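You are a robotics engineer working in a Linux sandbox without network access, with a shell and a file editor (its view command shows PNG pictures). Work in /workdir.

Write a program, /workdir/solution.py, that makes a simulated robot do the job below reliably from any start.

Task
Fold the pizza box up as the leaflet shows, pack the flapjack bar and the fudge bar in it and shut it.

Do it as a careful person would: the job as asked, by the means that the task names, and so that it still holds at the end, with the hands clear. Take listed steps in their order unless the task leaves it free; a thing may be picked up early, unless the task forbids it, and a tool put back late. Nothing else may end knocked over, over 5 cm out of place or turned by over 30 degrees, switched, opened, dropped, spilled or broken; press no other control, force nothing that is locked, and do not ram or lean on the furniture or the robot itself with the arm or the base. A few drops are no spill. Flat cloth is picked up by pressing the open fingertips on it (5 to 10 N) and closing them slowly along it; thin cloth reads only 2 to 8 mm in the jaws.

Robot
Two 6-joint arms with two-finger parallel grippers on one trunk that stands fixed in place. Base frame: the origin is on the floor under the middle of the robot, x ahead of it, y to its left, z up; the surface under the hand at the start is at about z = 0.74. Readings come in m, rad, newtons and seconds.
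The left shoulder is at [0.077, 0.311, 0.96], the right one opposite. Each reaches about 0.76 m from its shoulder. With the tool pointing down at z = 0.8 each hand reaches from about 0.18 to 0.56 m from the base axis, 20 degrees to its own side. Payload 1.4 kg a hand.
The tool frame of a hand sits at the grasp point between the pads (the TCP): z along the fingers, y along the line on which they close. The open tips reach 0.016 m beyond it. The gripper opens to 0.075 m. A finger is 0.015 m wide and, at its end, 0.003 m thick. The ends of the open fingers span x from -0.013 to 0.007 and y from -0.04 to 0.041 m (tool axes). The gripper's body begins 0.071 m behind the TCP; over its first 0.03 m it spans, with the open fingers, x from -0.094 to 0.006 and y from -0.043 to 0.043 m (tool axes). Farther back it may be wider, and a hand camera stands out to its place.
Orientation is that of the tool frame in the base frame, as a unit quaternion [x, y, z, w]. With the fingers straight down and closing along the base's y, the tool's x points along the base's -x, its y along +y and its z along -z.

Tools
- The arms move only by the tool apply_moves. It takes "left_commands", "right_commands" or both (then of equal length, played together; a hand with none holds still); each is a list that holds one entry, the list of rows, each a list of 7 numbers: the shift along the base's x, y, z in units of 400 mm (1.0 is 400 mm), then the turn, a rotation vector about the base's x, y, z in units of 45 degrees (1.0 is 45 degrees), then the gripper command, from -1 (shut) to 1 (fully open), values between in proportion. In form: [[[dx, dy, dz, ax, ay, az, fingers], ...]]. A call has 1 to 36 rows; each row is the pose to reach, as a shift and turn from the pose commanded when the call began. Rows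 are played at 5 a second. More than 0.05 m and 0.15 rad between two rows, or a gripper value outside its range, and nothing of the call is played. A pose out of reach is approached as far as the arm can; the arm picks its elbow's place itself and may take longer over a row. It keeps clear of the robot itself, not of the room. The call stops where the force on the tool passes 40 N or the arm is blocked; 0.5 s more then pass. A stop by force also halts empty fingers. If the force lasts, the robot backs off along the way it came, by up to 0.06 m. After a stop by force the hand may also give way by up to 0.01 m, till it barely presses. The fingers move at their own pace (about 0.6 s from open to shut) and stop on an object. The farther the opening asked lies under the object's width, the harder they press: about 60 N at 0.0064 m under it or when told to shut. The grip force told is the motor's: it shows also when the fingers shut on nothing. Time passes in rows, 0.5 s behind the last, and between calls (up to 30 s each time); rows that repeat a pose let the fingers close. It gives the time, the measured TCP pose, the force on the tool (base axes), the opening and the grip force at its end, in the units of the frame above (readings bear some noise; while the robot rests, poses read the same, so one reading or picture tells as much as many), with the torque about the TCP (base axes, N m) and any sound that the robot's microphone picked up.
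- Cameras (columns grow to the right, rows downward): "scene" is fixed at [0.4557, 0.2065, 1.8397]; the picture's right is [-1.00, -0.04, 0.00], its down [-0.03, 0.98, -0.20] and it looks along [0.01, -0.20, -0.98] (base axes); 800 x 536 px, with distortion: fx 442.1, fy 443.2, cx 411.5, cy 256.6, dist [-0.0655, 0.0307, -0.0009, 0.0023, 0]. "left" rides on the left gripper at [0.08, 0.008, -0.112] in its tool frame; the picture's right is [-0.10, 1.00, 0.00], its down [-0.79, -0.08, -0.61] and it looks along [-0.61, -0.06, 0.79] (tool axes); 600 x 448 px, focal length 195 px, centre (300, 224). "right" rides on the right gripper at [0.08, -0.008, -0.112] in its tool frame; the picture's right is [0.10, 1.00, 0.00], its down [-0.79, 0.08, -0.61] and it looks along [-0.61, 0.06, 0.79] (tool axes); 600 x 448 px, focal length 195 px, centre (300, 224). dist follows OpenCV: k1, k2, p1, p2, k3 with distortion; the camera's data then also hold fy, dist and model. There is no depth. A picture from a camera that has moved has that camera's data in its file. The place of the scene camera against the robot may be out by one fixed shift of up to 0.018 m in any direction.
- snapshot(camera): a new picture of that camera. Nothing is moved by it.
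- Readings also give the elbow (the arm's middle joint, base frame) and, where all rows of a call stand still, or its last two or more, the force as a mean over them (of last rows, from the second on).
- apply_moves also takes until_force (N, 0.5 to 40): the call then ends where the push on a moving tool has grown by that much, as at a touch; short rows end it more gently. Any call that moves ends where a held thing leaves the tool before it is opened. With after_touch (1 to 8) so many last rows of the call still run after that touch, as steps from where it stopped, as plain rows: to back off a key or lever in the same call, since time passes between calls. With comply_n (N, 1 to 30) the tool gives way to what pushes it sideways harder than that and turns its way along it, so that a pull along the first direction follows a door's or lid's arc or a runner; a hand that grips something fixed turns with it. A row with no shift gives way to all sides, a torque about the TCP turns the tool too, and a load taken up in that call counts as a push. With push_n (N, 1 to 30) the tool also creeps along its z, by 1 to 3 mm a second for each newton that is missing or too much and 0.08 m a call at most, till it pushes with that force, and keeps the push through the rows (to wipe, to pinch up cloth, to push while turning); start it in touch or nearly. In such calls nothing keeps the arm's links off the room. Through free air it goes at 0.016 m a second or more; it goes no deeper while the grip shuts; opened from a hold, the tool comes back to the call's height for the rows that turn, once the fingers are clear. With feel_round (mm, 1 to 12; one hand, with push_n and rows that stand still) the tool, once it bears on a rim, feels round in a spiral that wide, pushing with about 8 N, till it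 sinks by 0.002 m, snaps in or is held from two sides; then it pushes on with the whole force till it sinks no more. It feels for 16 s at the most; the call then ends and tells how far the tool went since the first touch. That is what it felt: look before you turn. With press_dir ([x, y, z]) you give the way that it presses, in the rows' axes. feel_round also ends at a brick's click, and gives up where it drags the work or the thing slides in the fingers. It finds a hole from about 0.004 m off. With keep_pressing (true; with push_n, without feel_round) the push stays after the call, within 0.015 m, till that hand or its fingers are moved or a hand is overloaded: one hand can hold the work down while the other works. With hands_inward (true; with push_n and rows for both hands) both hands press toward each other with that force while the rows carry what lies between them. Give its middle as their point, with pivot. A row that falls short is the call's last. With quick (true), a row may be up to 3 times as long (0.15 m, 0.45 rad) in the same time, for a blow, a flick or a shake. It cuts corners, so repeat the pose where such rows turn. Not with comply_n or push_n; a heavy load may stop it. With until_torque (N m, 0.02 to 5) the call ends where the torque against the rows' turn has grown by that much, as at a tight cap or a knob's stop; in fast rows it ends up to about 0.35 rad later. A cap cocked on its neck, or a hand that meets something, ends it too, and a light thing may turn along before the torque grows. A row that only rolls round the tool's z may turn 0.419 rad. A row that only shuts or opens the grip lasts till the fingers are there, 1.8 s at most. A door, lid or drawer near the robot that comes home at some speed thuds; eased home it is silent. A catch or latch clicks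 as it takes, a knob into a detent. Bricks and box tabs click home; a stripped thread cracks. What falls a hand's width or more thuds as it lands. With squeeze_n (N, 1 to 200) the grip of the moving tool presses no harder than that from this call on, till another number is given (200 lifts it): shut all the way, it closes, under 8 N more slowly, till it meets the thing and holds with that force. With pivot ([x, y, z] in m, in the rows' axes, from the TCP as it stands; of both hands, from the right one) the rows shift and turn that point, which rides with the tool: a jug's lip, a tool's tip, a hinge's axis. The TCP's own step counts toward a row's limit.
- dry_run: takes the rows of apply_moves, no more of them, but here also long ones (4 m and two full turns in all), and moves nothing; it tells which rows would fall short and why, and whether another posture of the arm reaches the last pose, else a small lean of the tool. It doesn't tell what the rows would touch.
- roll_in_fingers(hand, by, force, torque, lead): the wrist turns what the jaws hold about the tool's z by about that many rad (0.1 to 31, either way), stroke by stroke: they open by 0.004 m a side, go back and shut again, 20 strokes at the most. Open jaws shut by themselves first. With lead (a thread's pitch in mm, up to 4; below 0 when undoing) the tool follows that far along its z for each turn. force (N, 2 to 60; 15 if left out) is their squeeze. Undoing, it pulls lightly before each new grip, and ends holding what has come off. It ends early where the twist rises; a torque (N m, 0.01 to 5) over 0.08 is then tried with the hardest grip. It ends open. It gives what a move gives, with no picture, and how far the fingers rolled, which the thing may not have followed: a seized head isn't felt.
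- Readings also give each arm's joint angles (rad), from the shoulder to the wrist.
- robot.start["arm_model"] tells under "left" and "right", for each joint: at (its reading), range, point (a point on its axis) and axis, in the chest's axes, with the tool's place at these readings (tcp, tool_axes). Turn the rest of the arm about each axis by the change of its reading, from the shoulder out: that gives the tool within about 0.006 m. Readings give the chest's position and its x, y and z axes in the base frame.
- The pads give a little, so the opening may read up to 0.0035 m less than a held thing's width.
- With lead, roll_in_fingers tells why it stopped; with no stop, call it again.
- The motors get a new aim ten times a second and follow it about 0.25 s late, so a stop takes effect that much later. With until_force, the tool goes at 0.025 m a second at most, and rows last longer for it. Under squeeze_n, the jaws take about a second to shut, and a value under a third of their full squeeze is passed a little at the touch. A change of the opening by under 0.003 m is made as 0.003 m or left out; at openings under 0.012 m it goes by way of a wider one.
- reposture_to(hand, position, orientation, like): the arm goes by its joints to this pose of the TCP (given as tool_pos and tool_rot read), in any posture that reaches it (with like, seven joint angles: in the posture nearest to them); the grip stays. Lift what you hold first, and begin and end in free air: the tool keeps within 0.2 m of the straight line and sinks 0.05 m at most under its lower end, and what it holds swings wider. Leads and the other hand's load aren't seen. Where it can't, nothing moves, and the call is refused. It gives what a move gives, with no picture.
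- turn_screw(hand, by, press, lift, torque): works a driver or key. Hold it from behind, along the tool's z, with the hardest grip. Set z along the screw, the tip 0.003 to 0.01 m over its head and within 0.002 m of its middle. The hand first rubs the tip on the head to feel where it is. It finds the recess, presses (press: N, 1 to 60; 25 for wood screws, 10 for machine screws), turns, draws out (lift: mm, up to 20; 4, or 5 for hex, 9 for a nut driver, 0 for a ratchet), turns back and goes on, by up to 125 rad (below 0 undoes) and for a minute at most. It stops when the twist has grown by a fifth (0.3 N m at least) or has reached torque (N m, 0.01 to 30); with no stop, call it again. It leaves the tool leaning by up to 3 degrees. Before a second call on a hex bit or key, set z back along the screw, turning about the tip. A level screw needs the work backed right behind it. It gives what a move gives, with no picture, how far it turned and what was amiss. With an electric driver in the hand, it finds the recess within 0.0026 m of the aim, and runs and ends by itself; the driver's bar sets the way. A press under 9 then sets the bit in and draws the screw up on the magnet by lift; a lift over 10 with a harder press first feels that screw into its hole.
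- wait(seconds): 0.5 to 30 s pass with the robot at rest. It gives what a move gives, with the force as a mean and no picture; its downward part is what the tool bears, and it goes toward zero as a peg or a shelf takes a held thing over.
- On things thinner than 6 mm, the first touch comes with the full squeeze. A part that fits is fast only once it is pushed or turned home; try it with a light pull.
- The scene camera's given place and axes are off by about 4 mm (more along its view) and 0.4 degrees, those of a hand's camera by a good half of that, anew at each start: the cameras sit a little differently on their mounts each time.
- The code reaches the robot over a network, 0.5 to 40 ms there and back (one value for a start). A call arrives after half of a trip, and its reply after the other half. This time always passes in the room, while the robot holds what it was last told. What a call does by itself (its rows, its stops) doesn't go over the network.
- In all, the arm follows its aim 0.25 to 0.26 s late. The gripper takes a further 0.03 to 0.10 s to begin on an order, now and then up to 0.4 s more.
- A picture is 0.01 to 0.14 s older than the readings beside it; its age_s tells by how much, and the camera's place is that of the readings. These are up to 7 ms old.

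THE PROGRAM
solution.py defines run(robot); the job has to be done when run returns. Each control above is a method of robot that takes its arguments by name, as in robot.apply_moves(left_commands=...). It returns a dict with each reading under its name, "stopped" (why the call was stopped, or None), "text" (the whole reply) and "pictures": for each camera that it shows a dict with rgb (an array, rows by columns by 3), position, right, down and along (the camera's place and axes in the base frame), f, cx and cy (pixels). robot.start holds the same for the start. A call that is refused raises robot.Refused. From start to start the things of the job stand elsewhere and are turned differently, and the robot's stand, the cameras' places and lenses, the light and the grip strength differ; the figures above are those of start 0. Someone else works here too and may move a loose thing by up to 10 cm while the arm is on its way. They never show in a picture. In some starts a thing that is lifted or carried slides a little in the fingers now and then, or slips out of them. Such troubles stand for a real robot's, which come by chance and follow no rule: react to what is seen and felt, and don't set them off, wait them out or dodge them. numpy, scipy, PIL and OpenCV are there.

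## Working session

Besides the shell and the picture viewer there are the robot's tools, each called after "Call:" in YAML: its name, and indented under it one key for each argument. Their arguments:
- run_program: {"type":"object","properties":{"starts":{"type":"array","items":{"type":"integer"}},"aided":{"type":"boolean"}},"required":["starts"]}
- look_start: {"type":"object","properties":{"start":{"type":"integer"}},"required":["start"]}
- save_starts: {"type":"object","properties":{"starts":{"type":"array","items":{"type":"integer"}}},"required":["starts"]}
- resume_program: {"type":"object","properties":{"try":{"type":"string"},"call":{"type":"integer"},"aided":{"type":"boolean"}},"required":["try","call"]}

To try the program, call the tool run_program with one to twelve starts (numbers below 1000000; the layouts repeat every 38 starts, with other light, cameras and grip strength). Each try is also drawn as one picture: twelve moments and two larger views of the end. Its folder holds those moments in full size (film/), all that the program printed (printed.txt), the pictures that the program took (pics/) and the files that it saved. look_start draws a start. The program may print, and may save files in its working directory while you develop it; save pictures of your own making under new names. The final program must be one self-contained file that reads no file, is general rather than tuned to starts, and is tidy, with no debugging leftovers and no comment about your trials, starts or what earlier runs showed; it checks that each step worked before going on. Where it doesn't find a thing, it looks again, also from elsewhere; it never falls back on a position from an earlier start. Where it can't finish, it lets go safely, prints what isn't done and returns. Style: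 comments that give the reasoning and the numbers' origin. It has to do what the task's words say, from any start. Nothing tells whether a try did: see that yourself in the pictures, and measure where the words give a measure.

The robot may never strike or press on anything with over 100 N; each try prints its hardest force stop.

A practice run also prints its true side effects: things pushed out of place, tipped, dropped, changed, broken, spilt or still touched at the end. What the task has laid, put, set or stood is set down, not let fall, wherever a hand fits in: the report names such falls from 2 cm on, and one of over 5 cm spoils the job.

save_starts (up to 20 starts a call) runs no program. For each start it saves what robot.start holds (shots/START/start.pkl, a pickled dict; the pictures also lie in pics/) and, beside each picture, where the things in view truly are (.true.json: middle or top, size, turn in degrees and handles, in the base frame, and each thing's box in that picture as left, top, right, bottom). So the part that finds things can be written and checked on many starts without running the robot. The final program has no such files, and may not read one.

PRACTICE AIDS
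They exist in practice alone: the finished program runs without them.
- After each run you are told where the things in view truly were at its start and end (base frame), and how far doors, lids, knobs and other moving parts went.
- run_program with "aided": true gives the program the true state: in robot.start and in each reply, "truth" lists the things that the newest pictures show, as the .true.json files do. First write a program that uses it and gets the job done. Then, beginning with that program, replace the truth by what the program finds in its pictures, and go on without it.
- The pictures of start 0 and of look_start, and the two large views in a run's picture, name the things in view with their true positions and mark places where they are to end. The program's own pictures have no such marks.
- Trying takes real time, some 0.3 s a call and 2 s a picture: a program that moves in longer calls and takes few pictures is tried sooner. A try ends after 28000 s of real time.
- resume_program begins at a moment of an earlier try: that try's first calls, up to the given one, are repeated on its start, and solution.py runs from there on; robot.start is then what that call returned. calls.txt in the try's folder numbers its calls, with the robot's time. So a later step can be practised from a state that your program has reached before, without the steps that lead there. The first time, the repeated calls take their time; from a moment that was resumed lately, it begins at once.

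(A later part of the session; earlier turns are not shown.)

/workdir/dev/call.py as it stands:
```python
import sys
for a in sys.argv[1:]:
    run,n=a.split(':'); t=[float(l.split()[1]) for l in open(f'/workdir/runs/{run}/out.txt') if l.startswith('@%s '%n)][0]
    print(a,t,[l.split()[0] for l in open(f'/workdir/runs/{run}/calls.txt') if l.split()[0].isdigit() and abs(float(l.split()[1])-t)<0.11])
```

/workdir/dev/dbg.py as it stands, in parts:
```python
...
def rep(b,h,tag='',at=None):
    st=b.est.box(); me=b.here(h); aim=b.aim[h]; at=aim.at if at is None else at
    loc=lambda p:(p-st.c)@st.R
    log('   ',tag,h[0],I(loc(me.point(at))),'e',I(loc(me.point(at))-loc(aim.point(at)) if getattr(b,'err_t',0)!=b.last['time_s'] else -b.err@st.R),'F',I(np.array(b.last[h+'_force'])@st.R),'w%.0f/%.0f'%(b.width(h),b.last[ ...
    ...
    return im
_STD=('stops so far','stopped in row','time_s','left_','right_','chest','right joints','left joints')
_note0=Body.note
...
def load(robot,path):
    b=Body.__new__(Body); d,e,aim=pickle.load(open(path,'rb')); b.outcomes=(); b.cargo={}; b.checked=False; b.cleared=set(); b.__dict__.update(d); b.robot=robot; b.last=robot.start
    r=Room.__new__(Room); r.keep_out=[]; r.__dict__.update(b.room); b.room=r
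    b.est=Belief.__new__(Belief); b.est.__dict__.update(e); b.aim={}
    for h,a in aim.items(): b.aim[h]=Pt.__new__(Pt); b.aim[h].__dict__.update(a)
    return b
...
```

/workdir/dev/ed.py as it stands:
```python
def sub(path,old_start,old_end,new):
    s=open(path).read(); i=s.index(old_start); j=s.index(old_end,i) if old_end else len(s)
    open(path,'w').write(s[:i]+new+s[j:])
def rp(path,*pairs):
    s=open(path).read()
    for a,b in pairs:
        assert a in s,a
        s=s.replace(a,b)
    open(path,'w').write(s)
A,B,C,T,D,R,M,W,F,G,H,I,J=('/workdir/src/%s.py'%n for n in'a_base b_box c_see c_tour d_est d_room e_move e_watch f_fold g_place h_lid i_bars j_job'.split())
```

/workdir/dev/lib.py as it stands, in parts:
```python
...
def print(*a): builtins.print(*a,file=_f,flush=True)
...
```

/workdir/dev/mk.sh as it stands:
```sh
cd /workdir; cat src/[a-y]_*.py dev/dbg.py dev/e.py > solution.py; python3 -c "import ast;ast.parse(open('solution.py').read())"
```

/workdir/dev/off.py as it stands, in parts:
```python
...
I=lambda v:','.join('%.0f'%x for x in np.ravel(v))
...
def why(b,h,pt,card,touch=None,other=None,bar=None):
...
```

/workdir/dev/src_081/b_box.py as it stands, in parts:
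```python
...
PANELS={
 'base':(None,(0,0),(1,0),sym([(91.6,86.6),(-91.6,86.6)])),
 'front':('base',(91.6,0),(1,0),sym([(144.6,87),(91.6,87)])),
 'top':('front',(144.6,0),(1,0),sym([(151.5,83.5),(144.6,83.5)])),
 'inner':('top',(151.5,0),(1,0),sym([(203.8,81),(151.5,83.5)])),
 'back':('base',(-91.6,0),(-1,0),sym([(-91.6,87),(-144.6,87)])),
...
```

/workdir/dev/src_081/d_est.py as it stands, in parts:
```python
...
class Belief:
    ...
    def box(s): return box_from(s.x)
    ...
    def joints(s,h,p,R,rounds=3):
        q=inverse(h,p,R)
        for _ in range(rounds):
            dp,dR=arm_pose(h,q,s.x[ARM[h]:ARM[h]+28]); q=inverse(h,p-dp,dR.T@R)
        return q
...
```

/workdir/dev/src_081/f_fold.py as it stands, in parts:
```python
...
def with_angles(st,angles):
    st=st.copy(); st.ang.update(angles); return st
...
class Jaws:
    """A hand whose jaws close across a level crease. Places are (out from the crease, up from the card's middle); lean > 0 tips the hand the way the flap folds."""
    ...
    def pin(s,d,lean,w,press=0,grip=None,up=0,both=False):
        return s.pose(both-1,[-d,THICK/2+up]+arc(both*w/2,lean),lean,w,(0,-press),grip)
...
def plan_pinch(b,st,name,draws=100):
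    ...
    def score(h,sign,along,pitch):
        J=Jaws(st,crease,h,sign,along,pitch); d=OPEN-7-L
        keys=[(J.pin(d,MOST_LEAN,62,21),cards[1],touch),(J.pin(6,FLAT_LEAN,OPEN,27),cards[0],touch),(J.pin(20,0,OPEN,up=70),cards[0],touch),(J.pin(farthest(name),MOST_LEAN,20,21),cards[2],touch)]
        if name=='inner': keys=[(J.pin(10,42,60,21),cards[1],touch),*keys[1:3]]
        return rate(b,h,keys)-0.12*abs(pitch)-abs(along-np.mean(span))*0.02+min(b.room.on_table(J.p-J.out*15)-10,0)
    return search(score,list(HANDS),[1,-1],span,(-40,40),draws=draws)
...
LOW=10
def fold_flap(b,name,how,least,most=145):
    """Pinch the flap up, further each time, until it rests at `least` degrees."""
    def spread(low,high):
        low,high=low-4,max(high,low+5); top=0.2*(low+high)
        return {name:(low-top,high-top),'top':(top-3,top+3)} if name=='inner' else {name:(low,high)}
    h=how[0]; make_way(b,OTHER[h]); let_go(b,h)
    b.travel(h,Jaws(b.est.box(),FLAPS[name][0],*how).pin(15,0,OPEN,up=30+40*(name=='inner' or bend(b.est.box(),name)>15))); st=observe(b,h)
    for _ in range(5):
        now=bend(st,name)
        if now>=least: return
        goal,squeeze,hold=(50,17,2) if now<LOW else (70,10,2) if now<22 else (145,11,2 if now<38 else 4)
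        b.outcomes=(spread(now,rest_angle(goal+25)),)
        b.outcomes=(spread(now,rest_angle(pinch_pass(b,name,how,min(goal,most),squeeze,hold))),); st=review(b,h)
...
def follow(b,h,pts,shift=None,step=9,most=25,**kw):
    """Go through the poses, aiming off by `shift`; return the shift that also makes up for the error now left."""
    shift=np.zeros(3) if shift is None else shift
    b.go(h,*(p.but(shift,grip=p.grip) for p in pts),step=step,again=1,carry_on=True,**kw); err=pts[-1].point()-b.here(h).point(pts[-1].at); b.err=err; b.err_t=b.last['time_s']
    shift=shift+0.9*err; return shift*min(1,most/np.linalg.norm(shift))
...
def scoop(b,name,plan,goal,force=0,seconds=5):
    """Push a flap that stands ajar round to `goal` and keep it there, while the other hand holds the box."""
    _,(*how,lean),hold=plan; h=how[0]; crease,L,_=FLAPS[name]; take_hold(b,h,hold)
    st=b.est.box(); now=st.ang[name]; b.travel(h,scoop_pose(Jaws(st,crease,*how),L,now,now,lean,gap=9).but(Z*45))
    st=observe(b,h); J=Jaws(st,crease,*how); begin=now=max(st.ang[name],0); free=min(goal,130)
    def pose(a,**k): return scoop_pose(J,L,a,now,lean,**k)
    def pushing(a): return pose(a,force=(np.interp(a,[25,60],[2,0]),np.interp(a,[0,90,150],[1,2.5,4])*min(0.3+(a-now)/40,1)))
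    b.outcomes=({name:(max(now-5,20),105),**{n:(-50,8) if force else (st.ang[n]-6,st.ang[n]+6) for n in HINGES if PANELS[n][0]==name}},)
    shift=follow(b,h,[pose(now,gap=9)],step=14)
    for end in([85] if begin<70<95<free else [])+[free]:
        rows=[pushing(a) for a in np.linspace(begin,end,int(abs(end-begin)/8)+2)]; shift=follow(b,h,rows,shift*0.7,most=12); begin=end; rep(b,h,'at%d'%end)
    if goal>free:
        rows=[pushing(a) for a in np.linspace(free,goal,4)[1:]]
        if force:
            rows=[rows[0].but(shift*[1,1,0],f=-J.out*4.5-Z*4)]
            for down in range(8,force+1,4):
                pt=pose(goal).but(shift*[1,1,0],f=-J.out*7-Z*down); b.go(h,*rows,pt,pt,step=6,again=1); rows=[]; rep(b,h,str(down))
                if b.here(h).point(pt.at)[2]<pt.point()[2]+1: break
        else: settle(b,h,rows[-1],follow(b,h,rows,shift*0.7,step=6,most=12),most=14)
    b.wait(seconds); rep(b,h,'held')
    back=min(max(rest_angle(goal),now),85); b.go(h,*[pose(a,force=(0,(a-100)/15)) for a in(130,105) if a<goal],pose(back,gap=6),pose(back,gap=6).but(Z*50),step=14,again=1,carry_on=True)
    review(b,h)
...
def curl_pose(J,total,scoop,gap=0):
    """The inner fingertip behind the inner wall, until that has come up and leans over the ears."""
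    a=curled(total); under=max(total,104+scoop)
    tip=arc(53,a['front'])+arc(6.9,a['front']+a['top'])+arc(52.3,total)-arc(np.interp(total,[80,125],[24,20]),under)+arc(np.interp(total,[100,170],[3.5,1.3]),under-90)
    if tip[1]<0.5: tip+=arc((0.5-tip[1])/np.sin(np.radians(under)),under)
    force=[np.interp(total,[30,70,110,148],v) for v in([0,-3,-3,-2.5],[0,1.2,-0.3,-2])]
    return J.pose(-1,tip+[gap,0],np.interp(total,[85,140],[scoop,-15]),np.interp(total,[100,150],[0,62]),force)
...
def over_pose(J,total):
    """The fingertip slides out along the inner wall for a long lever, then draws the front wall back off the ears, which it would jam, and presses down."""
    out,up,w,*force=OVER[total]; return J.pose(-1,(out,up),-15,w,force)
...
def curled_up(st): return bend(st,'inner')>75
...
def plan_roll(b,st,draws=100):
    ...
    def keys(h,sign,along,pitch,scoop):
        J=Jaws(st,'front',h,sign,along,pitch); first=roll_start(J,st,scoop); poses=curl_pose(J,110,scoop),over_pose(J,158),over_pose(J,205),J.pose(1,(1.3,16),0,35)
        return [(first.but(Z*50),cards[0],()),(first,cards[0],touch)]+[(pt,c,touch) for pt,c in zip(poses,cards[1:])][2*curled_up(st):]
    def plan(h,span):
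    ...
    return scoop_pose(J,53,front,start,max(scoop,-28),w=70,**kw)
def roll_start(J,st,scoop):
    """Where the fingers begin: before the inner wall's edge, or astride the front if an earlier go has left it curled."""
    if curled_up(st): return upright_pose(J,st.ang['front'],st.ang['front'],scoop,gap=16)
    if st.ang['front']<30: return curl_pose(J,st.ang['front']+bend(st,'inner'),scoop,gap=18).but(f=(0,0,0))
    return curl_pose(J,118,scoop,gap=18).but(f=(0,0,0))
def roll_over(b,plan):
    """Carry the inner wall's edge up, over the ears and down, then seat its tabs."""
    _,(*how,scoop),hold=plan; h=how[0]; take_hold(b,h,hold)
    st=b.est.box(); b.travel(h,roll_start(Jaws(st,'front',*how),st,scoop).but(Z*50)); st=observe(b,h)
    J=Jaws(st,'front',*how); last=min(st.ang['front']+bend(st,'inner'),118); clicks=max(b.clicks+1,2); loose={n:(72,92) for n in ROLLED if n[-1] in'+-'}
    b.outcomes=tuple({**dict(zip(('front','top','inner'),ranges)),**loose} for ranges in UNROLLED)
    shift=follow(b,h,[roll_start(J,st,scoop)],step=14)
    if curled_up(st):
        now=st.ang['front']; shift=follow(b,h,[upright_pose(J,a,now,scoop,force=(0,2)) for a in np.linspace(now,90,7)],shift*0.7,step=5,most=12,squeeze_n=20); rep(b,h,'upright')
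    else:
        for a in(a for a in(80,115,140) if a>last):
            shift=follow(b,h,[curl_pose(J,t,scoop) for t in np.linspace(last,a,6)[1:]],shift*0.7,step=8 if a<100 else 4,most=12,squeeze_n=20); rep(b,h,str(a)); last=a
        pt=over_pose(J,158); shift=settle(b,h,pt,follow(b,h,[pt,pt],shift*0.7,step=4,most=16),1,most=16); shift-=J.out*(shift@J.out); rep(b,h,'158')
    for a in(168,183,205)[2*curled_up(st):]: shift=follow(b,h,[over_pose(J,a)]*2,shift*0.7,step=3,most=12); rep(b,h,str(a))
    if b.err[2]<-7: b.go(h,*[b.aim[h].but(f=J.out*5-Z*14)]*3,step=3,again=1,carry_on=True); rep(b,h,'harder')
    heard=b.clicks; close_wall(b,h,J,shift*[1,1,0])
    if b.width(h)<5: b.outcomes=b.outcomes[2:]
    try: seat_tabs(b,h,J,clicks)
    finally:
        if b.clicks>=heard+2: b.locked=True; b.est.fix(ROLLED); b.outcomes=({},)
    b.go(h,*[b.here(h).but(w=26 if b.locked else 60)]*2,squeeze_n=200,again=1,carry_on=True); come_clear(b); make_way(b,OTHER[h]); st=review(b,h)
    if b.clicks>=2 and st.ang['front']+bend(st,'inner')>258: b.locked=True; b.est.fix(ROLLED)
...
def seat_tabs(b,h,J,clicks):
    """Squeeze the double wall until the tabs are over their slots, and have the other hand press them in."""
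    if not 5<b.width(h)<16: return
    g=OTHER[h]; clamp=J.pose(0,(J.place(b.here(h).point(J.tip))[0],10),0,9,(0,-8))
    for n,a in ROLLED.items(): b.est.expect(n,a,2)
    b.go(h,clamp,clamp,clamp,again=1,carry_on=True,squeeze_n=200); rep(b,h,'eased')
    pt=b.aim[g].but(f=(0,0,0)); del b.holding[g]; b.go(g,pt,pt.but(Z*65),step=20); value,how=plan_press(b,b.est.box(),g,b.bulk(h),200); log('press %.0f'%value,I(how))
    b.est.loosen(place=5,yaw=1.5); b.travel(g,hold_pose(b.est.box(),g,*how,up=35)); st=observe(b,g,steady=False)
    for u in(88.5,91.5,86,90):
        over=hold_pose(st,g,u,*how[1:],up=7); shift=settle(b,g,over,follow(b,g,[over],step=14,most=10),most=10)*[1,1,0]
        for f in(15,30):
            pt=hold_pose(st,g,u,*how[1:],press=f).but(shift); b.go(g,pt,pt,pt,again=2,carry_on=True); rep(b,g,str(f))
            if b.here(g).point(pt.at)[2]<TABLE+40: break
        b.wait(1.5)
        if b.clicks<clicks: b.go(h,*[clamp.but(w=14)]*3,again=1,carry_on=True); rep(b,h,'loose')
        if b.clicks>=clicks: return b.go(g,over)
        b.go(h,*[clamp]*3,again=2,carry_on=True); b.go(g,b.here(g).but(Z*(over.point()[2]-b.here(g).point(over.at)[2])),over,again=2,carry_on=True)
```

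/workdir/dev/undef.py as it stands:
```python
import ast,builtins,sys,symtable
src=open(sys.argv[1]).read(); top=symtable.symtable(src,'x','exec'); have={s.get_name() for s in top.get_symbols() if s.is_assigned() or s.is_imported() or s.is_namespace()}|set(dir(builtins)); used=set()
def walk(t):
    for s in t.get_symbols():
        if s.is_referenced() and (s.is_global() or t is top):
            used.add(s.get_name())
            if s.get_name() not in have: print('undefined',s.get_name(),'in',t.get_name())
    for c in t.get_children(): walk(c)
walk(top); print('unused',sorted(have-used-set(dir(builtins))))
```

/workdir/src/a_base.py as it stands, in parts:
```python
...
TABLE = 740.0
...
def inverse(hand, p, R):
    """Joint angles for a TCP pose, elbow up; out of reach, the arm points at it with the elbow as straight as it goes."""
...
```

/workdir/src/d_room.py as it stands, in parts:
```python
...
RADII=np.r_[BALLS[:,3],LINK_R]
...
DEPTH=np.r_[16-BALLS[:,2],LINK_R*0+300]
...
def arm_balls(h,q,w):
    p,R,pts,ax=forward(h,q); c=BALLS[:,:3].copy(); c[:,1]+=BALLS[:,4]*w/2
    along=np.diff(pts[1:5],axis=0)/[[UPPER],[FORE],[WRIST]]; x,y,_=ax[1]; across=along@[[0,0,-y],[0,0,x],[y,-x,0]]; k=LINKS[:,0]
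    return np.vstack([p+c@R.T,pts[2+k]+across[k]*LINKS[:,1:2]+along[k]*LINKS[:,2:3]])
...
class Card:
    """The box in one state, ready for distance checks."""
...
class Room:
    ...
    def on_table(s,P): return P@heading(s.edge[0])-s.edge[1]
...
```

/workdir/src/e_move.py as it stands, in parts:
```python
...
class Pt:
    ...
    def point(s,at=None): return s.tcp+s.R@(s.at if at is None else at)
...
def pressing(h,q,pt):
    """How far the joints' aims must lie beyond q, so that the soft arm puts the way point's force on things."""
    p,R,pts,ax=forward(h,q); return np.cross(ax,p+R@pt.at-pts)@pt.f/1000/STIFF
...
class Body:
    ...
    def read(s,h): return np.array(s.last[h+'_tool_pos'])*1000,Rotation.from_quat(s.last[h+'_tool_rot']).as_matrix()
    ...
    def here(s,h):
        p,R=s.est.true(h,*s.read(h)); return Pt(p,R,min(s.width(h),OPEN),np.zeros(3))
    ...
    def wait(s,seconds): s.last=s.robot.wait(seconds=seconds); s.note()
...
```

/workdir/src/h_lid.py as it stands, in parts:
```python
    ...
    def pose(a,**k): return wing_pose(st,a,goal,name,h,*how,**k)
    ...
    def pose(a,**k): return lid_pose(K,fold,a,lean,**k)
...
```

```bash
cd /workdir; cat > /tmp/e2.py <<'E'
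exec(open('/workdir/dev/ed.py').read())
rp(F,("+min(b.room.on_table(J.p-J.out*15)-10,0)","+min(b.room.on_table(J.p-J.out*15)-25,0)+0.2*(now<LOW)*min(b.room.on_table(J.p+J.out*L)-10,0)"),
 ("""    b.outcomes=({name:(max(now-5,20),105),**{n:(-50,8) if force else (st.ang[n]-6,st.ang[n]+6) for n in HINGES if PANELS[n][0]==name}},)
""","""    ears=[n for n in HINGES if PANELS[n][0]==name]; stood={name:(max(now-5,20),105)}
    b.outcomes=({**stood,**{n:(st.ang[n]-6,st.ang[n]+6) for n in ears}},{**stood,**dict.fromkeys(ears,(-50,8))})[:1+bool(force)]
"""),
 ("    for u in(88.5,91.5,86,90):\n","    u=88.\n    for _ in range(5):\n"),
 ("        b.wait(1.5)\n        if b.clicks<clicks: b.go","        b.wait(1.5); u+=3 if (b.here(g).point(pt.at)-st.c)@st.R[:,0]<74 else -2.3\n        if b.clicks<clicks: b.go"),
 ("rep(b,h,'upright')\n","rep(b,h,'upright')\n        shift=follow(b,h,[cover_pose(J,scoop,w) for w in(70,70,60,50,50)],shift*0.7,step=5,most=12); rep(b,h,'cover')\n"),
 ("def roll_start(",'''def cover_pose(J,scoop,w):
    """With the outer pad on the upright front wall, the hand leans out until the inner fingertip is above the inner wall's edge."""
    return J.pose(1,(1.3,42),scoop,w,(-2,0))
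def roll_start('''),
 ("poses=curl_pose(J,110,scoop),over_pose(J,158),over_pose(J,205),","poses=curl_pose(J,110,scoop),cover_pose(J,scoop,60) if curled_up(st) else over_pose(J,158),over_pose(J,205),"),
 ("zip(poses,cards[1:])][2*curled_up(st):]","zip(poses,cards[1:])][curled_up(st):]"))
E
python3 /tmp/e2.py; cat dev/dry.py; python3 -c "
import pickle;L=pickle.load(open('dev/layouts.pkl','rb'));print({k:(int(v['edge'][0]),int(v['edge'][1])) for k,v in L.items()})"; python3 dev/call.py 084_start36:27;  python3 dev/call.py 084_start35:6; python3 dev/call.py 084_start31:3; python3 dev/call.py 084_start33:3
```

```text
exec(open('/workdir/dev/off.py').read())
# the whole job by the planners alone
out=[]
def setb(b,ang):
    for n,a in ang.items(): b.est.expect(n,a,0.1)
def shift_box(b,goal):
    st=b.est.box(); out.append('SHIFT%s[%.0f]'%(I(goal),(plan_shift if handles(st) else plan_slide)(b,st,goal)[0])); b.est.locate(goal,1); b.holding={}
def fold_flap(b,name,how,least,most): setb(b,{'top':5,'inner':20} if name=='inner' else {name:least+8}); b.holding={}
def check_lid(b): b.checked=True
def hold(b,plan): b.holding={OTHER[plan[1][0]]:plan[2]}
def scoop(b,name,plan,*a): setb(b,{name:87 if name[0]=='s' else 90}); hold(b,plan); name[0]=='s' and setb(b,{'fear'+name[-1]:-10,'bear'+name[-1]:-10})
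def fold_ear(b,name,plan,*a): setb(b,{name:90 if name[0]=='b' else 82}); hold(b,plan)
def roll_over(b,plan): setb(b,ROLLED); b.locked=True; b.holding={}
def raise_lid(b,plan,goal): setb(b,{'back':22}); b.holding={}
def pack_bar(b,n):
    r=plan_bar(b,b.est.box(),n); out.append('%.0f'%r[0]+('/draw%.0f'%plan_draw(b,b.est.box(),n)[0] if r[0]<0.5 else '')); b.packed[n]=np.array(r[1][1]); del b.room.bars[n]
def shut_lid(b,plan): setb(b,{'back':90,'lid':90,'flap':90})
def told(b,step,plan):
    w=step.name.split(); out.append(w[0][:2]+w[-1][0]+w[-1][-1]+('%.0f'%plan[0] if plan[0]>=step.good else '(%.0f!)'%plan[0]))
for k in map(int,sys.argv[1:]):
    b=body(k); out.clear(); t=time.process_time()
    try:
        while (s:=next_step(b)): take_step(b,s)
    except Stuck as e: out.append('STUCK')
    print(k,*out,'%.0fs'%(time.process_time()-t),flush=True)
{0: (-45, 168), 1: (0, 222), 2: (-45, 178), 3: (-45, 226), 4: (-45, 176), 5: (0, 270), 6: (0, 274), 8: (-44, 232), 9: (-45, 172), 10: (-45, 130), 11: (-45, 178), 12: (-45, 214), 13: (-45, 120), 14: (-88, -542), 15: (-44, 222), 16: (0, 210), 17: (0, 278), 18: (-45, 120), 19: (-45, 118), 20: (1, 180), 21: (-45, 178), 22: (-44, 122), 23: (-45, 122), 24: (-45, 122), 25: (-45, 178), 26: (0, 280), 27: (-49, 142), 28: (-45, 226), 29: (-63, -88), 30: (-44, 118), 31: (-45, 224), 32: (-45, 164), 33: (-45, 122), 34: (-39, 136), 35: (0, 324), 36: (-44, 132), 37: (0, 280)}
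084_start36:27 1009.2 ['427', '428']
084_start35:6 98.4 ['49', '50']
084_start31:3 61.1 ['29']
084_start33:3 62.3 ['29']
```

```bash
cd /workdir; python3 - <<'E'
s=open('dev/dbg.py').read()
s=s.replace("_STD=('stops so far',","_STD=('head pan','stops so far',").replace("[11:62]","[11:(170 if 'blocked' in (s.last['stopped'] or '') else 62)]")
open('dev/dbg.py','w').write(s)
E
echo "def run(robot): only(robot,['084'],1) if robot.start['time_s']>1 else work(Body(robot))" > dev/e.py; sh dev/mk.sh; python3 dev/undef.py solution.py
```

```text
unused ['I1', 'box_state', 'finger', 'run']
```

Call:
resume_program:
  try: "084_start35"
  call: 50
  aided: true

```text
start 35: the program ran to its end; ended at 172 s after 31 calls; force stops 0; side effects: none; picture: runs/085_start35/film.png
truly, at the start (base frame, m): pizza box middle [0.505, -0.211, 0.741], turned 168.0 degrees; flapjack bar middle [0.442, 0.086, 0.748], turned -58.0 degrees; pizza box inside top [0.505, -0.213, 0.743], turned 168.0 degrees; fudge bar middle [0.543, 0.187, 0.748], turned -178.0 degrees; pizza box right back ear middle [0.371, -0.304, 0.741], turned to 0.0 degrees (shut 90.0, open 0.0); pizza box right side middle [0.394, -0.189, 0.741], turned to 0.0 degrees (shut 90.0, open 0.0); pizza box back wall middle [0.481, -0.327, 0.741], turned to -0.0 degrees (shut 90.0, open 0.0); pizza box right lid wing middle [0.357, -0.421, 0.741], turned to 0.0 degrees (shut 90.0, open 0.0); pizza box right front ear middle [0.418, -0.073, 0.741], turned to -0.0 degrees (shut 90.0, open 0.0); pizza box lid middle [0.458, -0.438, 0.741], turned to 0.0 degrees (shut 90.0, open 0.0); pizza box front wall middle [0.529, -0.095, 0.741], turned to -0.0 degrees (shut 90.0, open 0.0); pizza box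 wall top middle [0.535, -0.066, 0.741], turned to -0.0 degrees (shut 90.0, open 0.0); pizza box left back ear middle [0.592, -0.349, 0.741], turned to 0.0 degrees (shut 90.0, open 0.0); pizza box left side middle [0.616, -0.234, 0.741], turned to 0.0 degrees (shut 90.0, open 0.0); pizza box inner wall middle [0.541, -0.037, 0.741], turned to -0.0 degrees (shut 90.0, open 0.0); pizza box left lid wing middle [0.558, -0.462, 0.741], turned to 0.0 degrees (shut 90.0, open 0.0)
truly, at the end (base frame, m): pizza box middle [0.516, -0.194, 0.742], turned 165.0 degrees; flapjack bar middle [0.434, 0.305, 0.748], turned -40.0 degrees; pizza box inside top [0.516, -0.196, 0.743], turned 165.0 degrees; fudge bar middle [0.54, 0.228, 0.748], turned 165.0 degrees; pizza box right lid wing middle [0.358, -0.395, 0.742], turned to 0.1 degrees (shut 90.0, open 0.0); pizza box right back ear middle [0.377, -0.279, 0.742], turned to -0.0 degrees (shut 90.0, open 0.0); pizza box lid middle [0.458, -0.418, 0.741], turned to 0.0 degrees (shut 90.0, open 0.0); pizza box lid flap middle [0.431, -0.523, 0.742], turned to 0.0 degrees (shut 90.0, open 0.0); pizza box back wall middle [0.486, -0.308, 0.742], turned to -0.0 degrees (shut 90.0, open 0.0); pizza box right side middle [0.407, -0.165, 0.742], turned to 0.5 degrees (shut 90.0, open 0.0); pizza box left lid wing middle [0.557, -0.447, 0.742], turned to 0.0 degrees (shut 90.0, open 0.0); pizza box left back ear middle [0.581, -0.332, 0.766], turned to -0.0 degrees (shut 90.0, open 0.0); pizza box right front ear middle [0.436, -0.052, 0.742], turned to -0.0 degrees (shut 90.0, open 0.0); pizza box left side middle [0.61, -0.218, 0.766], turned to 65.9 degrees (shut 90.0, open 0.0)
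truly, parts that move: pizza box right back ear turns from 90 (shut) to 0 (open) degrees: 0 at the start, 0 to 0.1 on the way, -0 at the end; pizza box right side turns from 90 (shut) to 0 (open) degrees: 0 at the start, 0 to 0.6 on the way, 0.5 at the end; pizza box back wall turns from 90 (shut) to 0 (open) degrees: -0 at the start, -0 to 0.2 on the way, -0 at the end; pizza box right lid wing turns from 90 (shut) to 0 (open) degrees: 0 at the start, 0 to 0.1 on the way, 0.1 at the end; pizza box right front ear turns from 90 (shut) to 0 (open) degrees: -0 at the start, -0 to -0 on the way, -0 at the end; pizza box lid turns from 90 (shut) to 0 (open) degrees: 0 at the start, -0.2 to 0 on the way, 0 at the end; pizza box front wall turns from 90 (shut) to 0 (open) degrees: -0 at the start, -0 to 0.1 on the way, 0 at the end; pizza box wall top turns from 90 (shut) to 0 (open) degrees: -0 at the start, -0 to -0 on the way, 0 at the end
The box is folded, packed and shut.
```

Call:
resume_program:
  try: "084_start31"
  call: 29
  aided: true

```text
start 31: the program ran to its end; ended at 79 s after 7 calls; force stops 0; side effects: none; picture: runs/086_start31/film.png
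truly, at the start (base frame, m): pizza box middle [0.436, -0.156, 0.741], turned 109.0 degrees; flapjack bar middle [0.579, 0.079, 0.748], turned -151.0 degrees; pizza box inside top [0.434, -0.156, 0.743], turned 109.0 degrees; fudge bar middle [0.662, -0.033, 0.748], turned -43.0 degrees; pizza box back wall middle [0.324, -0.195, 0.741], turned to -0.0 degrees (shut 90.0, open 0.0); pizza box left back ear middle [0.362, -0.301, 0.741], turned to 0.0 degrees (shut 90.0, open 0.0); pizza box right back ear middle [0.288, -0.088, 0.741], turned to 0.0 degrees (shut 90.0, open 0.0); pizza box lid middle [0.217, -0.232, 0.741], turned to 0.0 degrees (shut 90.0, open 0.0); pizza box left side middle [0.473, -0.263, 0.741], turned to -0.0 degrees (shut 90.0, open 0.0); pizza box right side middle [0.399, -0.049, 0.741], turned to 0.0 degrees (shut 90.0, open 0.0); pizza box left lid wing middle [0.248, -0.33, 0.741], turned to 0.0 degrees (shut 90.0, open 0.0); pizza box right lid wing middle [0.18, -0.136, 0.741], turned to 0.0 degrees (shut 90.0, open 0.0); pizza box front wall middle [0.548, -0.117, 0.741], turned to -0.0 degrees (shut 90.0, open 0.0); pizza box left front ear middle [0.584, -0.224, 0.741], turned to -0.0 degrees (shut 90.0, open 0.0); pizza box wall top middle [0.576, -0.107, 0.741], turned to -0.0 degrees (shut 90.0, open 0.0); pizza box right front ear middle [0.51, -0.011, 0.741], turned to -0.0 degrees (shut 90.0, open 0.0)
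truly, at the end (base frame, m): pizza box middle [0.436, -0.156, 0.741], turned 109.0 degrees; flapjack bar middle [0.636, 0.16, 0.748], turned 140.0 degrees; pizza box inside top [0.434, -0.156, 0.743], turned 109.0 degrees; fudge bar middle [0.662, -0.033, 0.748], turned -43.0 degrees; pizza box left lid wing middle [0.248, -0.33, 0.741], turned to 0.0 degrees (shut 90.0, open 0.0); pizza box left back ear middle [0.362, -0.301, 0.741], turned to 0.0 degrees (shut 90.0, open 0.0); pizza box lid middle [0.217, -0.232, 0.741], turned to 0.0 degrees (shut 90.0, open 0.0); pizza box back wall middle [0.324, -0.195, 0.741], turned to -0.0 degrees (shut 90.0, open 0.0); pizza box left side middle [0.473, -0.263, 0.741], turned to -0.0 degrees (shut 90.0, open 0.0); pizza box right lid wing middle [0.18, -0.136, 0.741], turned to 0.0 degrees (shut 90.0, open 0.0); pizza box right back ear middle [0.288, -0.088, 0.741], turned to 0.0 degrees (shut 90.0, open 0.0); leaflet middle [0.651, -0.434, 0.873], turned -114.0 degrees; pizza box right side middle [0.399, -0.049, 0.741], turned to 0.0 degrees (shut 90.0, open 0.0); pizza box left front ear middle [0.584, -0.224, 0.741], turned to -0.0 degrees (shut 90.0, open 0.0)
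truly, parts that move: pizza box back wall turns from 90 (shut) to 0 (open) degrees: -0 at the start, -0 to -0 on the way, -0 at the end; pizza box left back ear turns from 90 (shut) to 0 (open) degrees: 0 at the start, 0 to 0 on the way, 0 at the end; pizza box right back ear turns from 90 (shut) to 0 (open) degrees: 0 at the start, 0 to 0 on the way, 0 at the end; pizza box lid turns from 90 (shut) to 0 (open) degrees: 0 at the start, 0 to 0 on the way, 0 at the end; pizza box left side turns from 90 (shut) to 0 (open) degrees: -0 at the start, -0 to -0 on the way, -0 at the end; pizza box right side turns from 90 (shut) to 0 (open) degrees: 0 at the start, 0 to 0 on the way, 0 at the end; pizza box left lid wing turns from 90 (shut) to 0 (open) degrees: 0 at the start, 0 to 0 on the way, 0 at the end; pizza box right lid wing turns from 90 (shut) to 0 (open) degrees: 0 at the start, 0 to 0 on the way, 0 at the end
The box is folded, packed and shut.
```

Call:
resume_program:
  try: "084_start36"
  call: 428
  aided: true

```text
start 36: the program crashed; ended at 1009 s after 0 calls; force stops 3, the hardest at 40 N; side effects: none; picture: runs/087_start36/film.png
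truly, at the start (base frame, m): pizza box middle [0.255, -0.121, 0.741], turned 132.0 degrees; flapjack bar middle [0.485, 0.116, 0.748], turned -30.0 degrees; pizza box inside top [0.254, -0.122, 0.743], turned 132.0 degrees; fudge bar middle [0.537, -0.071, 0.748], turned 82.0 degrees; pizza box left side middle [0.331, -0.205, 0.741], turned to 0.0 degrees (shut 90.0, open 0.0); pizza box left front ear middle [0.418, -0.126, 0.741], turned to -0.0 degrees (shut 90.0, open 0.0); pizza box left back ear middle [0.244, -0.284, 0.741], turned to 0.0 degrees (shut 90.0, open 0.0); pizza box front wall middle [0.342, -0.042, 0.741], turned to -0.0 degrees (shut 90.0, open 0.0); pizza box back wall middle [0.167, -0.201, 0.741], turned to -0.0 degrees (shut 90.0, open 0.0); pizza box wall top middle [0.364, -0.021, 0.741], turned to -0.0 degrees (shut 90.0, open 0.0); leaflet middle [0.52, -0.393, 0.873], turned -145.0 degrees; pizza box inner wall middle [0.386, -0.002, 0.741], turned to -0.0 degrees (shut 90.0, open 0.0); pizza box right side middle [0.179, -0.038, 0.741], turned to 0.0 degrees (shut 90.0, open 0.0); pizza box left lid wing middle [0.151, -0.355, 0.741], turned to 0.0 degrees (shut 90.0, open 0.0); pizza box right front ear middle [0.265, 0.041, 0.741], turned to -0.0 degrees (shut 90.0, open 0.0); pizza box lid middle [0.084, -0.277, 0.741], turned to 0.0 degrees (shut 90.0, open 0.0)
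truly, at the end (base frame, m): pizza box middle [0.4, -0.086, 0.741], turned 137.0 degrees; pizza box inside top [0.399, -0.087, 0.743], turned 137.0 degrees; fudge bar middle [0.656, 0.239, 0.748], turned 117.0 degrees; pizza box inner wall middle [0.468, -0.013, 0.798], turned to 71.3 degrees (shut 90.0, open 0.0); pizza box left front ear middle [0.506, -0.061, 0.771], turned to 85.1 degrees (shut 90.0, open 0.0); pizza box wall top middle [0.484, 0.005, 0.787], turned to 38.5 degrees (shut 90.0, open 0.0); pizza box front wall middle [0.473, -0.007, 0.762], turned to 51.9 degrees (shut 90.0, open 0.0); pizza box left side middle [0.465, -0.147, 0.768], turned to 83.8 degrees (shut 90.0, open 0.0); pizza box right front ear middle [0.418, 0.023, 0.772], turned to 81.4 degrees (shut 90.0, open 0.0); pizza box right side middle [0.334, -0.025, 0.768], turned to 82.3 degrees (shut 90.0, open 0.0); pizza box left back ear middle [0.385, -0.191, 0.771], turned to 91.9 degrees (shut 90.0, open 0.0); pizza box right back ear middle [0.295, -0.109, 0.772], turned to 90.7 degrees (shut 90.0, open 0.0); pizza box back wall middle [0.319, -0.173, 0.741], turned to -0.0 degrees (shut 90.0, open 0.0); pizza box left lid wing middle [0.315, -0.328, 0.742], turned to 0.2 degrees (shut 90.0, open 0.0); pizza box lid flap middle [0.169, -0.335, 0.742], turned to 0.0 degrees (shut 90.0, open 0.0); pizza box lid middle [0.242, -0.256, 0.741], turned to 0.0 degrees (shut 90.0, open 0.0)
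truly, parts that move: pizza box left side turns from 90 (shut) to 0 (open) degrees: 0 at the start, 0 to 140.5 on the way, 83.8 at the end; pizza box left front ear turns from 90 (shut) to 0 (open) degrees: -0 at the start, -12.2 to 146.3 on the way, 85.1 at the end; pizza box left back ear turns from 90 (shut) to 0 (open) degrees: 0 at the start, -12.2 to 159 on the way, 91.9 at the end; pizza box front wall turns from 90 (shut) to 0 (open) degrees: -0 at the start, -0.8 to 91 on the way, 51.9 at the end; pizza box back wall turns from 90 (shut) to 0 (open) degrees: -0 at the start, -0.8 to 0.2 on the way, -0 at the end; pizza box wall top turns from 90 (shut) to 0 (open) degrees: -0 at the start, -0.1 to 70 on the way, 38.5 at the end; pizza box inner wall turns from 90 (shut) to 0 (open) degrees: -0 at the start, -0.1 to 124.4 on the way, 71.3 at the end; pizza box right side turns from 90 (shut) to 0 (open) degrees: 0 at the start, 0 to 139 on the way, 82.3 at the end
Traceback (most recent call last):
  File "solution.py", line 1797, in run
    def run(robot): only(robot,['084'],1) if robot.start['time_s']>1 else work(Body(robot))
                    ~~~~^^^^^^^^^^^^^^^^^
  File "solution.py", line 1796, in only
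    work(b)
    ~~~~^^^
  File "solution.py", line 1679, in work
    try: left=do_job(b)
              ~~~~~~^^^
  File "solution.py", line 1673, in do_job
    take_step(b,step)
    ~~~~~~~~~^^^^^^^^
  File "solution.py", line 1766, in take_step
    _n[0]+=1; save(b,str(_n[0])); log('@%d %s'%(_n[0],b.last['time_s'])); _take0(b,step)
                                                                          ~~~~~~^^^^^^^^
  File "solution.py", line 1655, in take_step
    st=b.est.box(); plan=step.plan(b,st,100)
                         ~~~~~~~~~^^^^^^^^^^
  File "solution.py", line 1161, in plan_roll
    return best_pair(b,st,[plan(h,span) for h in HANDS for span in((-45,-20),(20,45))],draws)
                           ~~~~^^^^^^^^
  File "solution.py", line 1158, in plan
    score,how=search(worth,[1,-1],span,(-40,40),(-40,-22),draws=draws*2//3)
              ~~~~~~^^^^^^^^^^^^^^^^^^^^^^^^^^^^^^^^^^^^^^^^^^^^^^^^^^^^^^^
  File "solution.py", line 788, in search
    found=sorted(((score(*x),x) for x in(draw() for _ in range(draws))),key=lambda f:-f[0])[:3]
          ~~~~~~^^^^^^^^^^^^^^^^^^^^^^^^^^^^^^^^^^^^^^^^^^^^^^^^^^^^^^^^^^^^^^^^^^^^^^^^^^^
  File "solution.py", line 788, in <genexpr>
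    found=sorted(((score(*x),x) for x in(draw() for _ in range(draws))),key=lambda f:-f[0])[:3]
                   ~~~~~^^^^
  File "solution.py", line 1157, in worth
    def worth(sign,along,pitch,scoop): return rate(b,h,keys(h,sign,along,pitch,scoop))-0.1*abs(pitch+20*sign*np.sign(along))-0.1*(scoop+40)-0.08*(45-abs(along))
                                                       ~~~~^^^^^^^^^^^^^^^^^^^^^^^^^^
  File "solution.py", line 1155, in keys
    return [(first.but(Z*50),cards[0],()),(first,cards[0],touch)]+[(pt,c,touch) for pt,c in zip(poses,cards[1:])][curled_up(st):]
                                                                  ~~~~~~~~~~~~~~~~~~~~~~~~~~~~~~~~~~~~~~~~~~~~~~~^^^^^^^^^^^^^^^^
TypeError: slice indices must be integers or None or have an __index__ method
```

```bash
cd /workdir; sed -i 's/zip(poses,cards\[1:\])\]\[curled_up(st):\]/zip(poses,cards[1:])][int(curled_up(st)):]/' src/f_fold.py; sh dev/mk.sh; cut -c1-260 runs/085_start35/out.txt; cut -c1-200 runs/086_start31/out.txt
```

```text
resumed /workdir/runs/084_start35 6
@6 98.4
#pinch side- 1:r,-1,-50,-37  t98 cpu2
  v1r  0.89/139 B488,-193,78 
    catch r -54,-108,-5 e -2,1,-4 F 2,-4,24 w57/12 | 
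    d5 50,45,55 r -52,-77,-11 e 0,4,-7 F -3,7,23 w35/0 | side-=4 B493,-193,78
  v2r  0.90/131  
    catch r -52,-109,-6 e -3,0,-5 F 0,-5,23 w55/14 | B498,-194,78
    d3 50,38,53 r -51,-82,-4 e -1,1,0 F -5,7,26 w48/14 | side-=45
  v3r  0.90/127 side-=17 B504,-193,78 
    d17 70,37,58 r -52,-73,-8 e -1,-3,-5 F -1,7,19 w37/0 | side-=22
  v4r  0.93/119  
   !! row 34 (right hand): the arm was blocked (hand on something outside)|ose is now the measured one 
    d19 145,46,14 r -57,-85,39 e 0,0,0 F -1,1,3 w44/0 | side-=31
  v5r  0.91/138 B499,-193,78 
   !! row 33 (right hand): the arm was blocked|ose is now the measured one 
    d24 145,46,17 r -58,-78,31 e 0,0,0 F 0,1,2 w35/3 | side-=99 B504,-193,77
  v6r  0.90/145 side-=66 B516,-194,75 
resumed /workdir/runs/084_start20 3
@3 61.1
#clear away the flapjack 0  t61 cpu1
clear 9 left 364,88,0 154/5 620,220,21 0 1,0,-26,0
bar 0.26 624,116,0 364,88,0 true 636,160,748,140,0
seek flapjack 0.69 652,168,140 true 636,160,748,140,0
```

Call:
resume_program:
  try: "084_start36"
  call: 428
  aided: true

```text
start 36: the program ran to its end; ended at 1089 s after 35 calls; force stops 0; side effects: none; picture: runs/088_start36/film.png
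truly, at the start (base frame, m): pizza box middle [0.255, -0.121, 0.741], turned 132.0 degrees; flapjack bar middle [0.485, 0.116, 0.748], turned -30.0 degrees; pizza box inside top [0.254, -0.122, 0.743], turned 132.0 degrees; fudge bar middle [0.537, -0.071, 0.748], turned 82.0 degrees; pizza box left side middle [0.331, -0.205, 0.741], turned to 0.0 degrees (shut 90.0, open 0.0); pizza box left front ear middle [0.418, -0.126, 0.741], turned to -0.0 degrees (shut 90.0, open 0.0); pizza box left back ear middle [0.244, -0.284, 0.741], turned to 0.0 degrees (shut 90.0, open 0.0); pizza box front wall middle [0.342, -0.042, 0.741], turned to -0.0 degrees (shut 90.0, open 0.0); pizza box back wall middle [0.167, -0.201, 0.741], turned to -0.0 degrees (shut 90.0, open 0.0); pizza box wall top middle [0.364, -0.021, 0.741], turned to -0.0 degrees (shut 90.0, open 0.0); leaflet middle [0.52, -0.393, 0.873], turned -145.0 degrees; pizza box inner wall middle [0.386, -0.002, 0.741], turned to -0.0 degrees (shut 90.0, open 0.0); pizza box right side middle [0.179, -0.038, 0.741], turned to 0.0 degrees (shut 90.0, open 0.0); pizza box left lid wing middle [0.151, -0.355, 0.741], turned to 0.0 degrees (shut 90.0, open 0.0); pizza box right front ear middle [0.265, 0.041, 0.741], turned to -0.0 degrees (shut 90.0, open 0.0); pizza box lid middle [0.084, -0.277, 0.741], turned to 0.0 degrees (shut 90.0, open 0.0)
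truly, at the end (base frame, m): pizza box middle [0.399, -0.088, 0.742], turned 138.0 degrees; flapjack bar middle [0.539, 0.23, 0.748], turned -20.0 degrees; pizza box inside top [0.398, -0.089, 0.743], turned 138.0 degrees; fudge bar middle [0.656, 0.239, 0.748], turned 117.0 degrees; pizza box left lid wing middle [0.316, -0.331, 0.742], turned to 0.2 degrees (shut 90.0, open 0.0); pizza box lid flap middle [0.169, -0.339, 0.742], turned to 0.0 degrees (shut 90.0, open 0.0); pizza box lid middle [0.242, -0.259, 0.741], turned to 0.0 degrees (shut 90.0, open 0.0); leaflet middle [0.52, -0.393, 0.873], turned -145.0 degrees; pizza box left back ear middle [0.382, -0.191, 0.769], turned to 91.9 degrees (shut 90.0, open 0.0); pizza box back wall middle [0.319, -0.175, 0.741], turned to -0.0 degrees (shut 90.0, open 0.0); pizza box right lid wing middle [0.164, -0.192, 0.742], turned to 0.1 degrees (shut 90.0, open 0.0); pizza box right back ear middle [0.297, -0.114, 0.769], turned to 90.7 degrees (shut 90.0, open 0.0); pizza box left side middle [0.463, -0.147, 0.768], turned to 88.8 degrees (shut 90.0, open 0.0); pizza box right side middle [0.335, -0.029, 0.768], turned to 88.8 degrees (shut 90.0, open 0.0); pizza box right front ear middle [0.416, 0.016, 0.769], turned to 89.6 degrees (shut 90.0, open 0.0)
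truly, parts that move: pizza box left side turns from 90 (shut) to 0 (open) degrees: 0 at the start, 0 to 88.8 on the way, 88.8 at the end; pizza box left front ear turns from 90 (shut) to 0 (open) degrees: -0 at the start, -0 to 93.1 on the way, 89.6 at the end; pizza box left back ear turns from 90 (shut) to 0 (open) degrees: 0 at the start, 0 to 91.9 on the way, 91.9 at the end; pizza box front wall turns from 90 (shut) to 0 (open) degrees: -0 at the start, -0 to 90.5 on the way, 89.6 at the end; pizza box back wall turns from 90 (shut) to 0 (open) degrees: -0 at the start, -0 to -0 on the way, -0 at the end; pizza box wall top turns from 90 (shut) to 0 (open) degrees: -0 at the start, -0 to 79.8 on the way, 78.5 at the end; pizza box inner wall turns from 90 (shut) to 0 (open) degrees: -0 at the start, -0 to 120.1 on the way, 100.6 at the end; pizza box right side turns from 90 (shut) to 0 (open) degrees: 0 at the start, 0 to 88.8 on the way, 88.8 at the end
The box is folded, packed and shut.
```

```bash
cd /workdir; cut -c1-160 runs/088_start36/out.txt; cat > dev/t48.py <<'E'
exec(open('/workdir/dev/off.py').read())
b=load('084_start35/ck_6'); st=b.est.box(); name='side-'; J=Jaws(st,name,'right',-1,-50,-37)
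for d,lean,w,a in((6,-2,75,0),(6,20,58,20),(6,46,56,45),(20,46,50,70),(24,46,17,135)):
    pt=J.pin(d,lean,w,21); q=inverse('right',pt.tcp,pt.R); m=b.est.joints('right',pt.tcp,pt.R)
    print(d,lean,why(b,'right',pt,Card(with_angles(st,{name:a})),(name,'base')),np.round(m,2).tolist(),np.round(pressing('right',m,pt),2).tolist())
    P=arm_balls('right',q,w); low=P[:,2]-RADII-TABLE; print('  ',[(int(DEPTH[i]),I(P[i]),int(low[i])) for i in np.argsort(low+100*(DEPTH<60))[:3]])
E
python3 dev/t48.py; ls runs/085_start35/film
```

```text
resumed /workdir/runs/084_start36 27
@27 1009.3
#roll the front 8:l,1,45,-20,-40 hold -42,-1,0,11,16,100 t1009 cpu4
  v1r  0.70/187 front=52 top=38 inner=71 side+=82 side-=84 fear+=81 fear-=85 bear+=91 bear-=92 B400,-86,47 ERR top:23~3
    hold r -48,4,-1 e -2,7,-4 F -2,2,22 w0/43 | 
  v2l  0.75/129  ERR top:25~3
    upright l 98,47,32 e 6,2,-8 F 5,-5,-1 w69/1 | front=77 top=36 inner=68 fear+=88 fear-=87
    cover l 91,46,46 e -1,1,3 F -1,5,1 w50/0 | front=90 fear+=94 fear-=93
    205 l 65,51,30 e 4,6,-17 F 1,-3,1 w41/0 | front=88 top=46 inner=96 side+=86 side-=86 fear+=89 fear-=89
    down l 96,55,2 e 6,15,-15 F 4,-1,10 w34/0 | top=50 inner=107
    up l 93,53,6 e 2,10,-11 F 0,-4,-2 w35/2 | inner=100
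    hard l 93,53,6 e 1,11,-11 F 0,3,0 w8/55 | front=90 top=59 inner=120 side+=88 side-=88
    eased l 87,54,2 e -1,9,-9 F -1,0,8 w10/3 | 
press 6 88,-54,52,8,22,-38
  v3r  0.91/88  ERR top:82~2 inner:97~2
    15 r 84,-56,48 e -3,0,-7 F 6,-3,14 w2/3 | top=73 inner=107
   !!  ['heard: click, click']
    30 r 81,-56,41 e -5,0,-14 F 5,-1,26 w3/5 | top=80 inner=101
  v4l  0.87/156  
6 -2 reach:7 table@26:18 [-0.08, 1.25, 0.77, 1.04, 0.89, -1.36] [0.0, 0.12, 0.06, -0.01, 0.18, -0.06]
   [(137, '566,-410,801', 40), (71, '643,-314,799', 50), (73, '637,-310,804', 51)]
6 20 table@26:18 lag:23 [-0.06, 0.84, 1.63, 0.2, 0.95, -1.35] [0.0, 0.12, 0.07, 0.04, 0.14, -0.0]
   [(71, '511,-287,792', 44), (73, '517,-285,799', 46), (137, '533,-403,809', 47)]
6 46 table@26:10 back@71:17 [-0.03, 0.75, 2.15, -0.67, 1.02, -1.37] [0.0, 0.12, 0.08, 0.09, 0.08, 0.04]
   [(71, '494,-283,770', 22), (73, '496,-281,779', 26), (73, '491,-264,787', 34)]
20 46 table@26:10 back@71:17 [-0.02, 0.73, 2.22, -0.72, 1.03, -1.37] [0.0, 0.12, 0.07, 0.09, 0.07, 0.05]
   [(71, '480,-280,770', 22), (73, '482,-278,779', 26), (73, '477,-261,787', 34)]
24 46 bear-@47:5 table@26:10 [-0.02, 0.75, 2.28, -0.81, 1.03, -1.36] [0.0, 0.12, 0.07, 0.1, 0.07, 0.06]
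   [(71, '476,-280,770', 22), (73, '478,-277,779', 26), (90, '461,-281,784', 29)]
00_0s.png
01_17s.png
02_29s.png
03_43s.png
04_54s.png
05_74s.png
06_92s.png
07_105s.png
08_119s.png
09_136s.png
10_160s.png
11_172s.png
```

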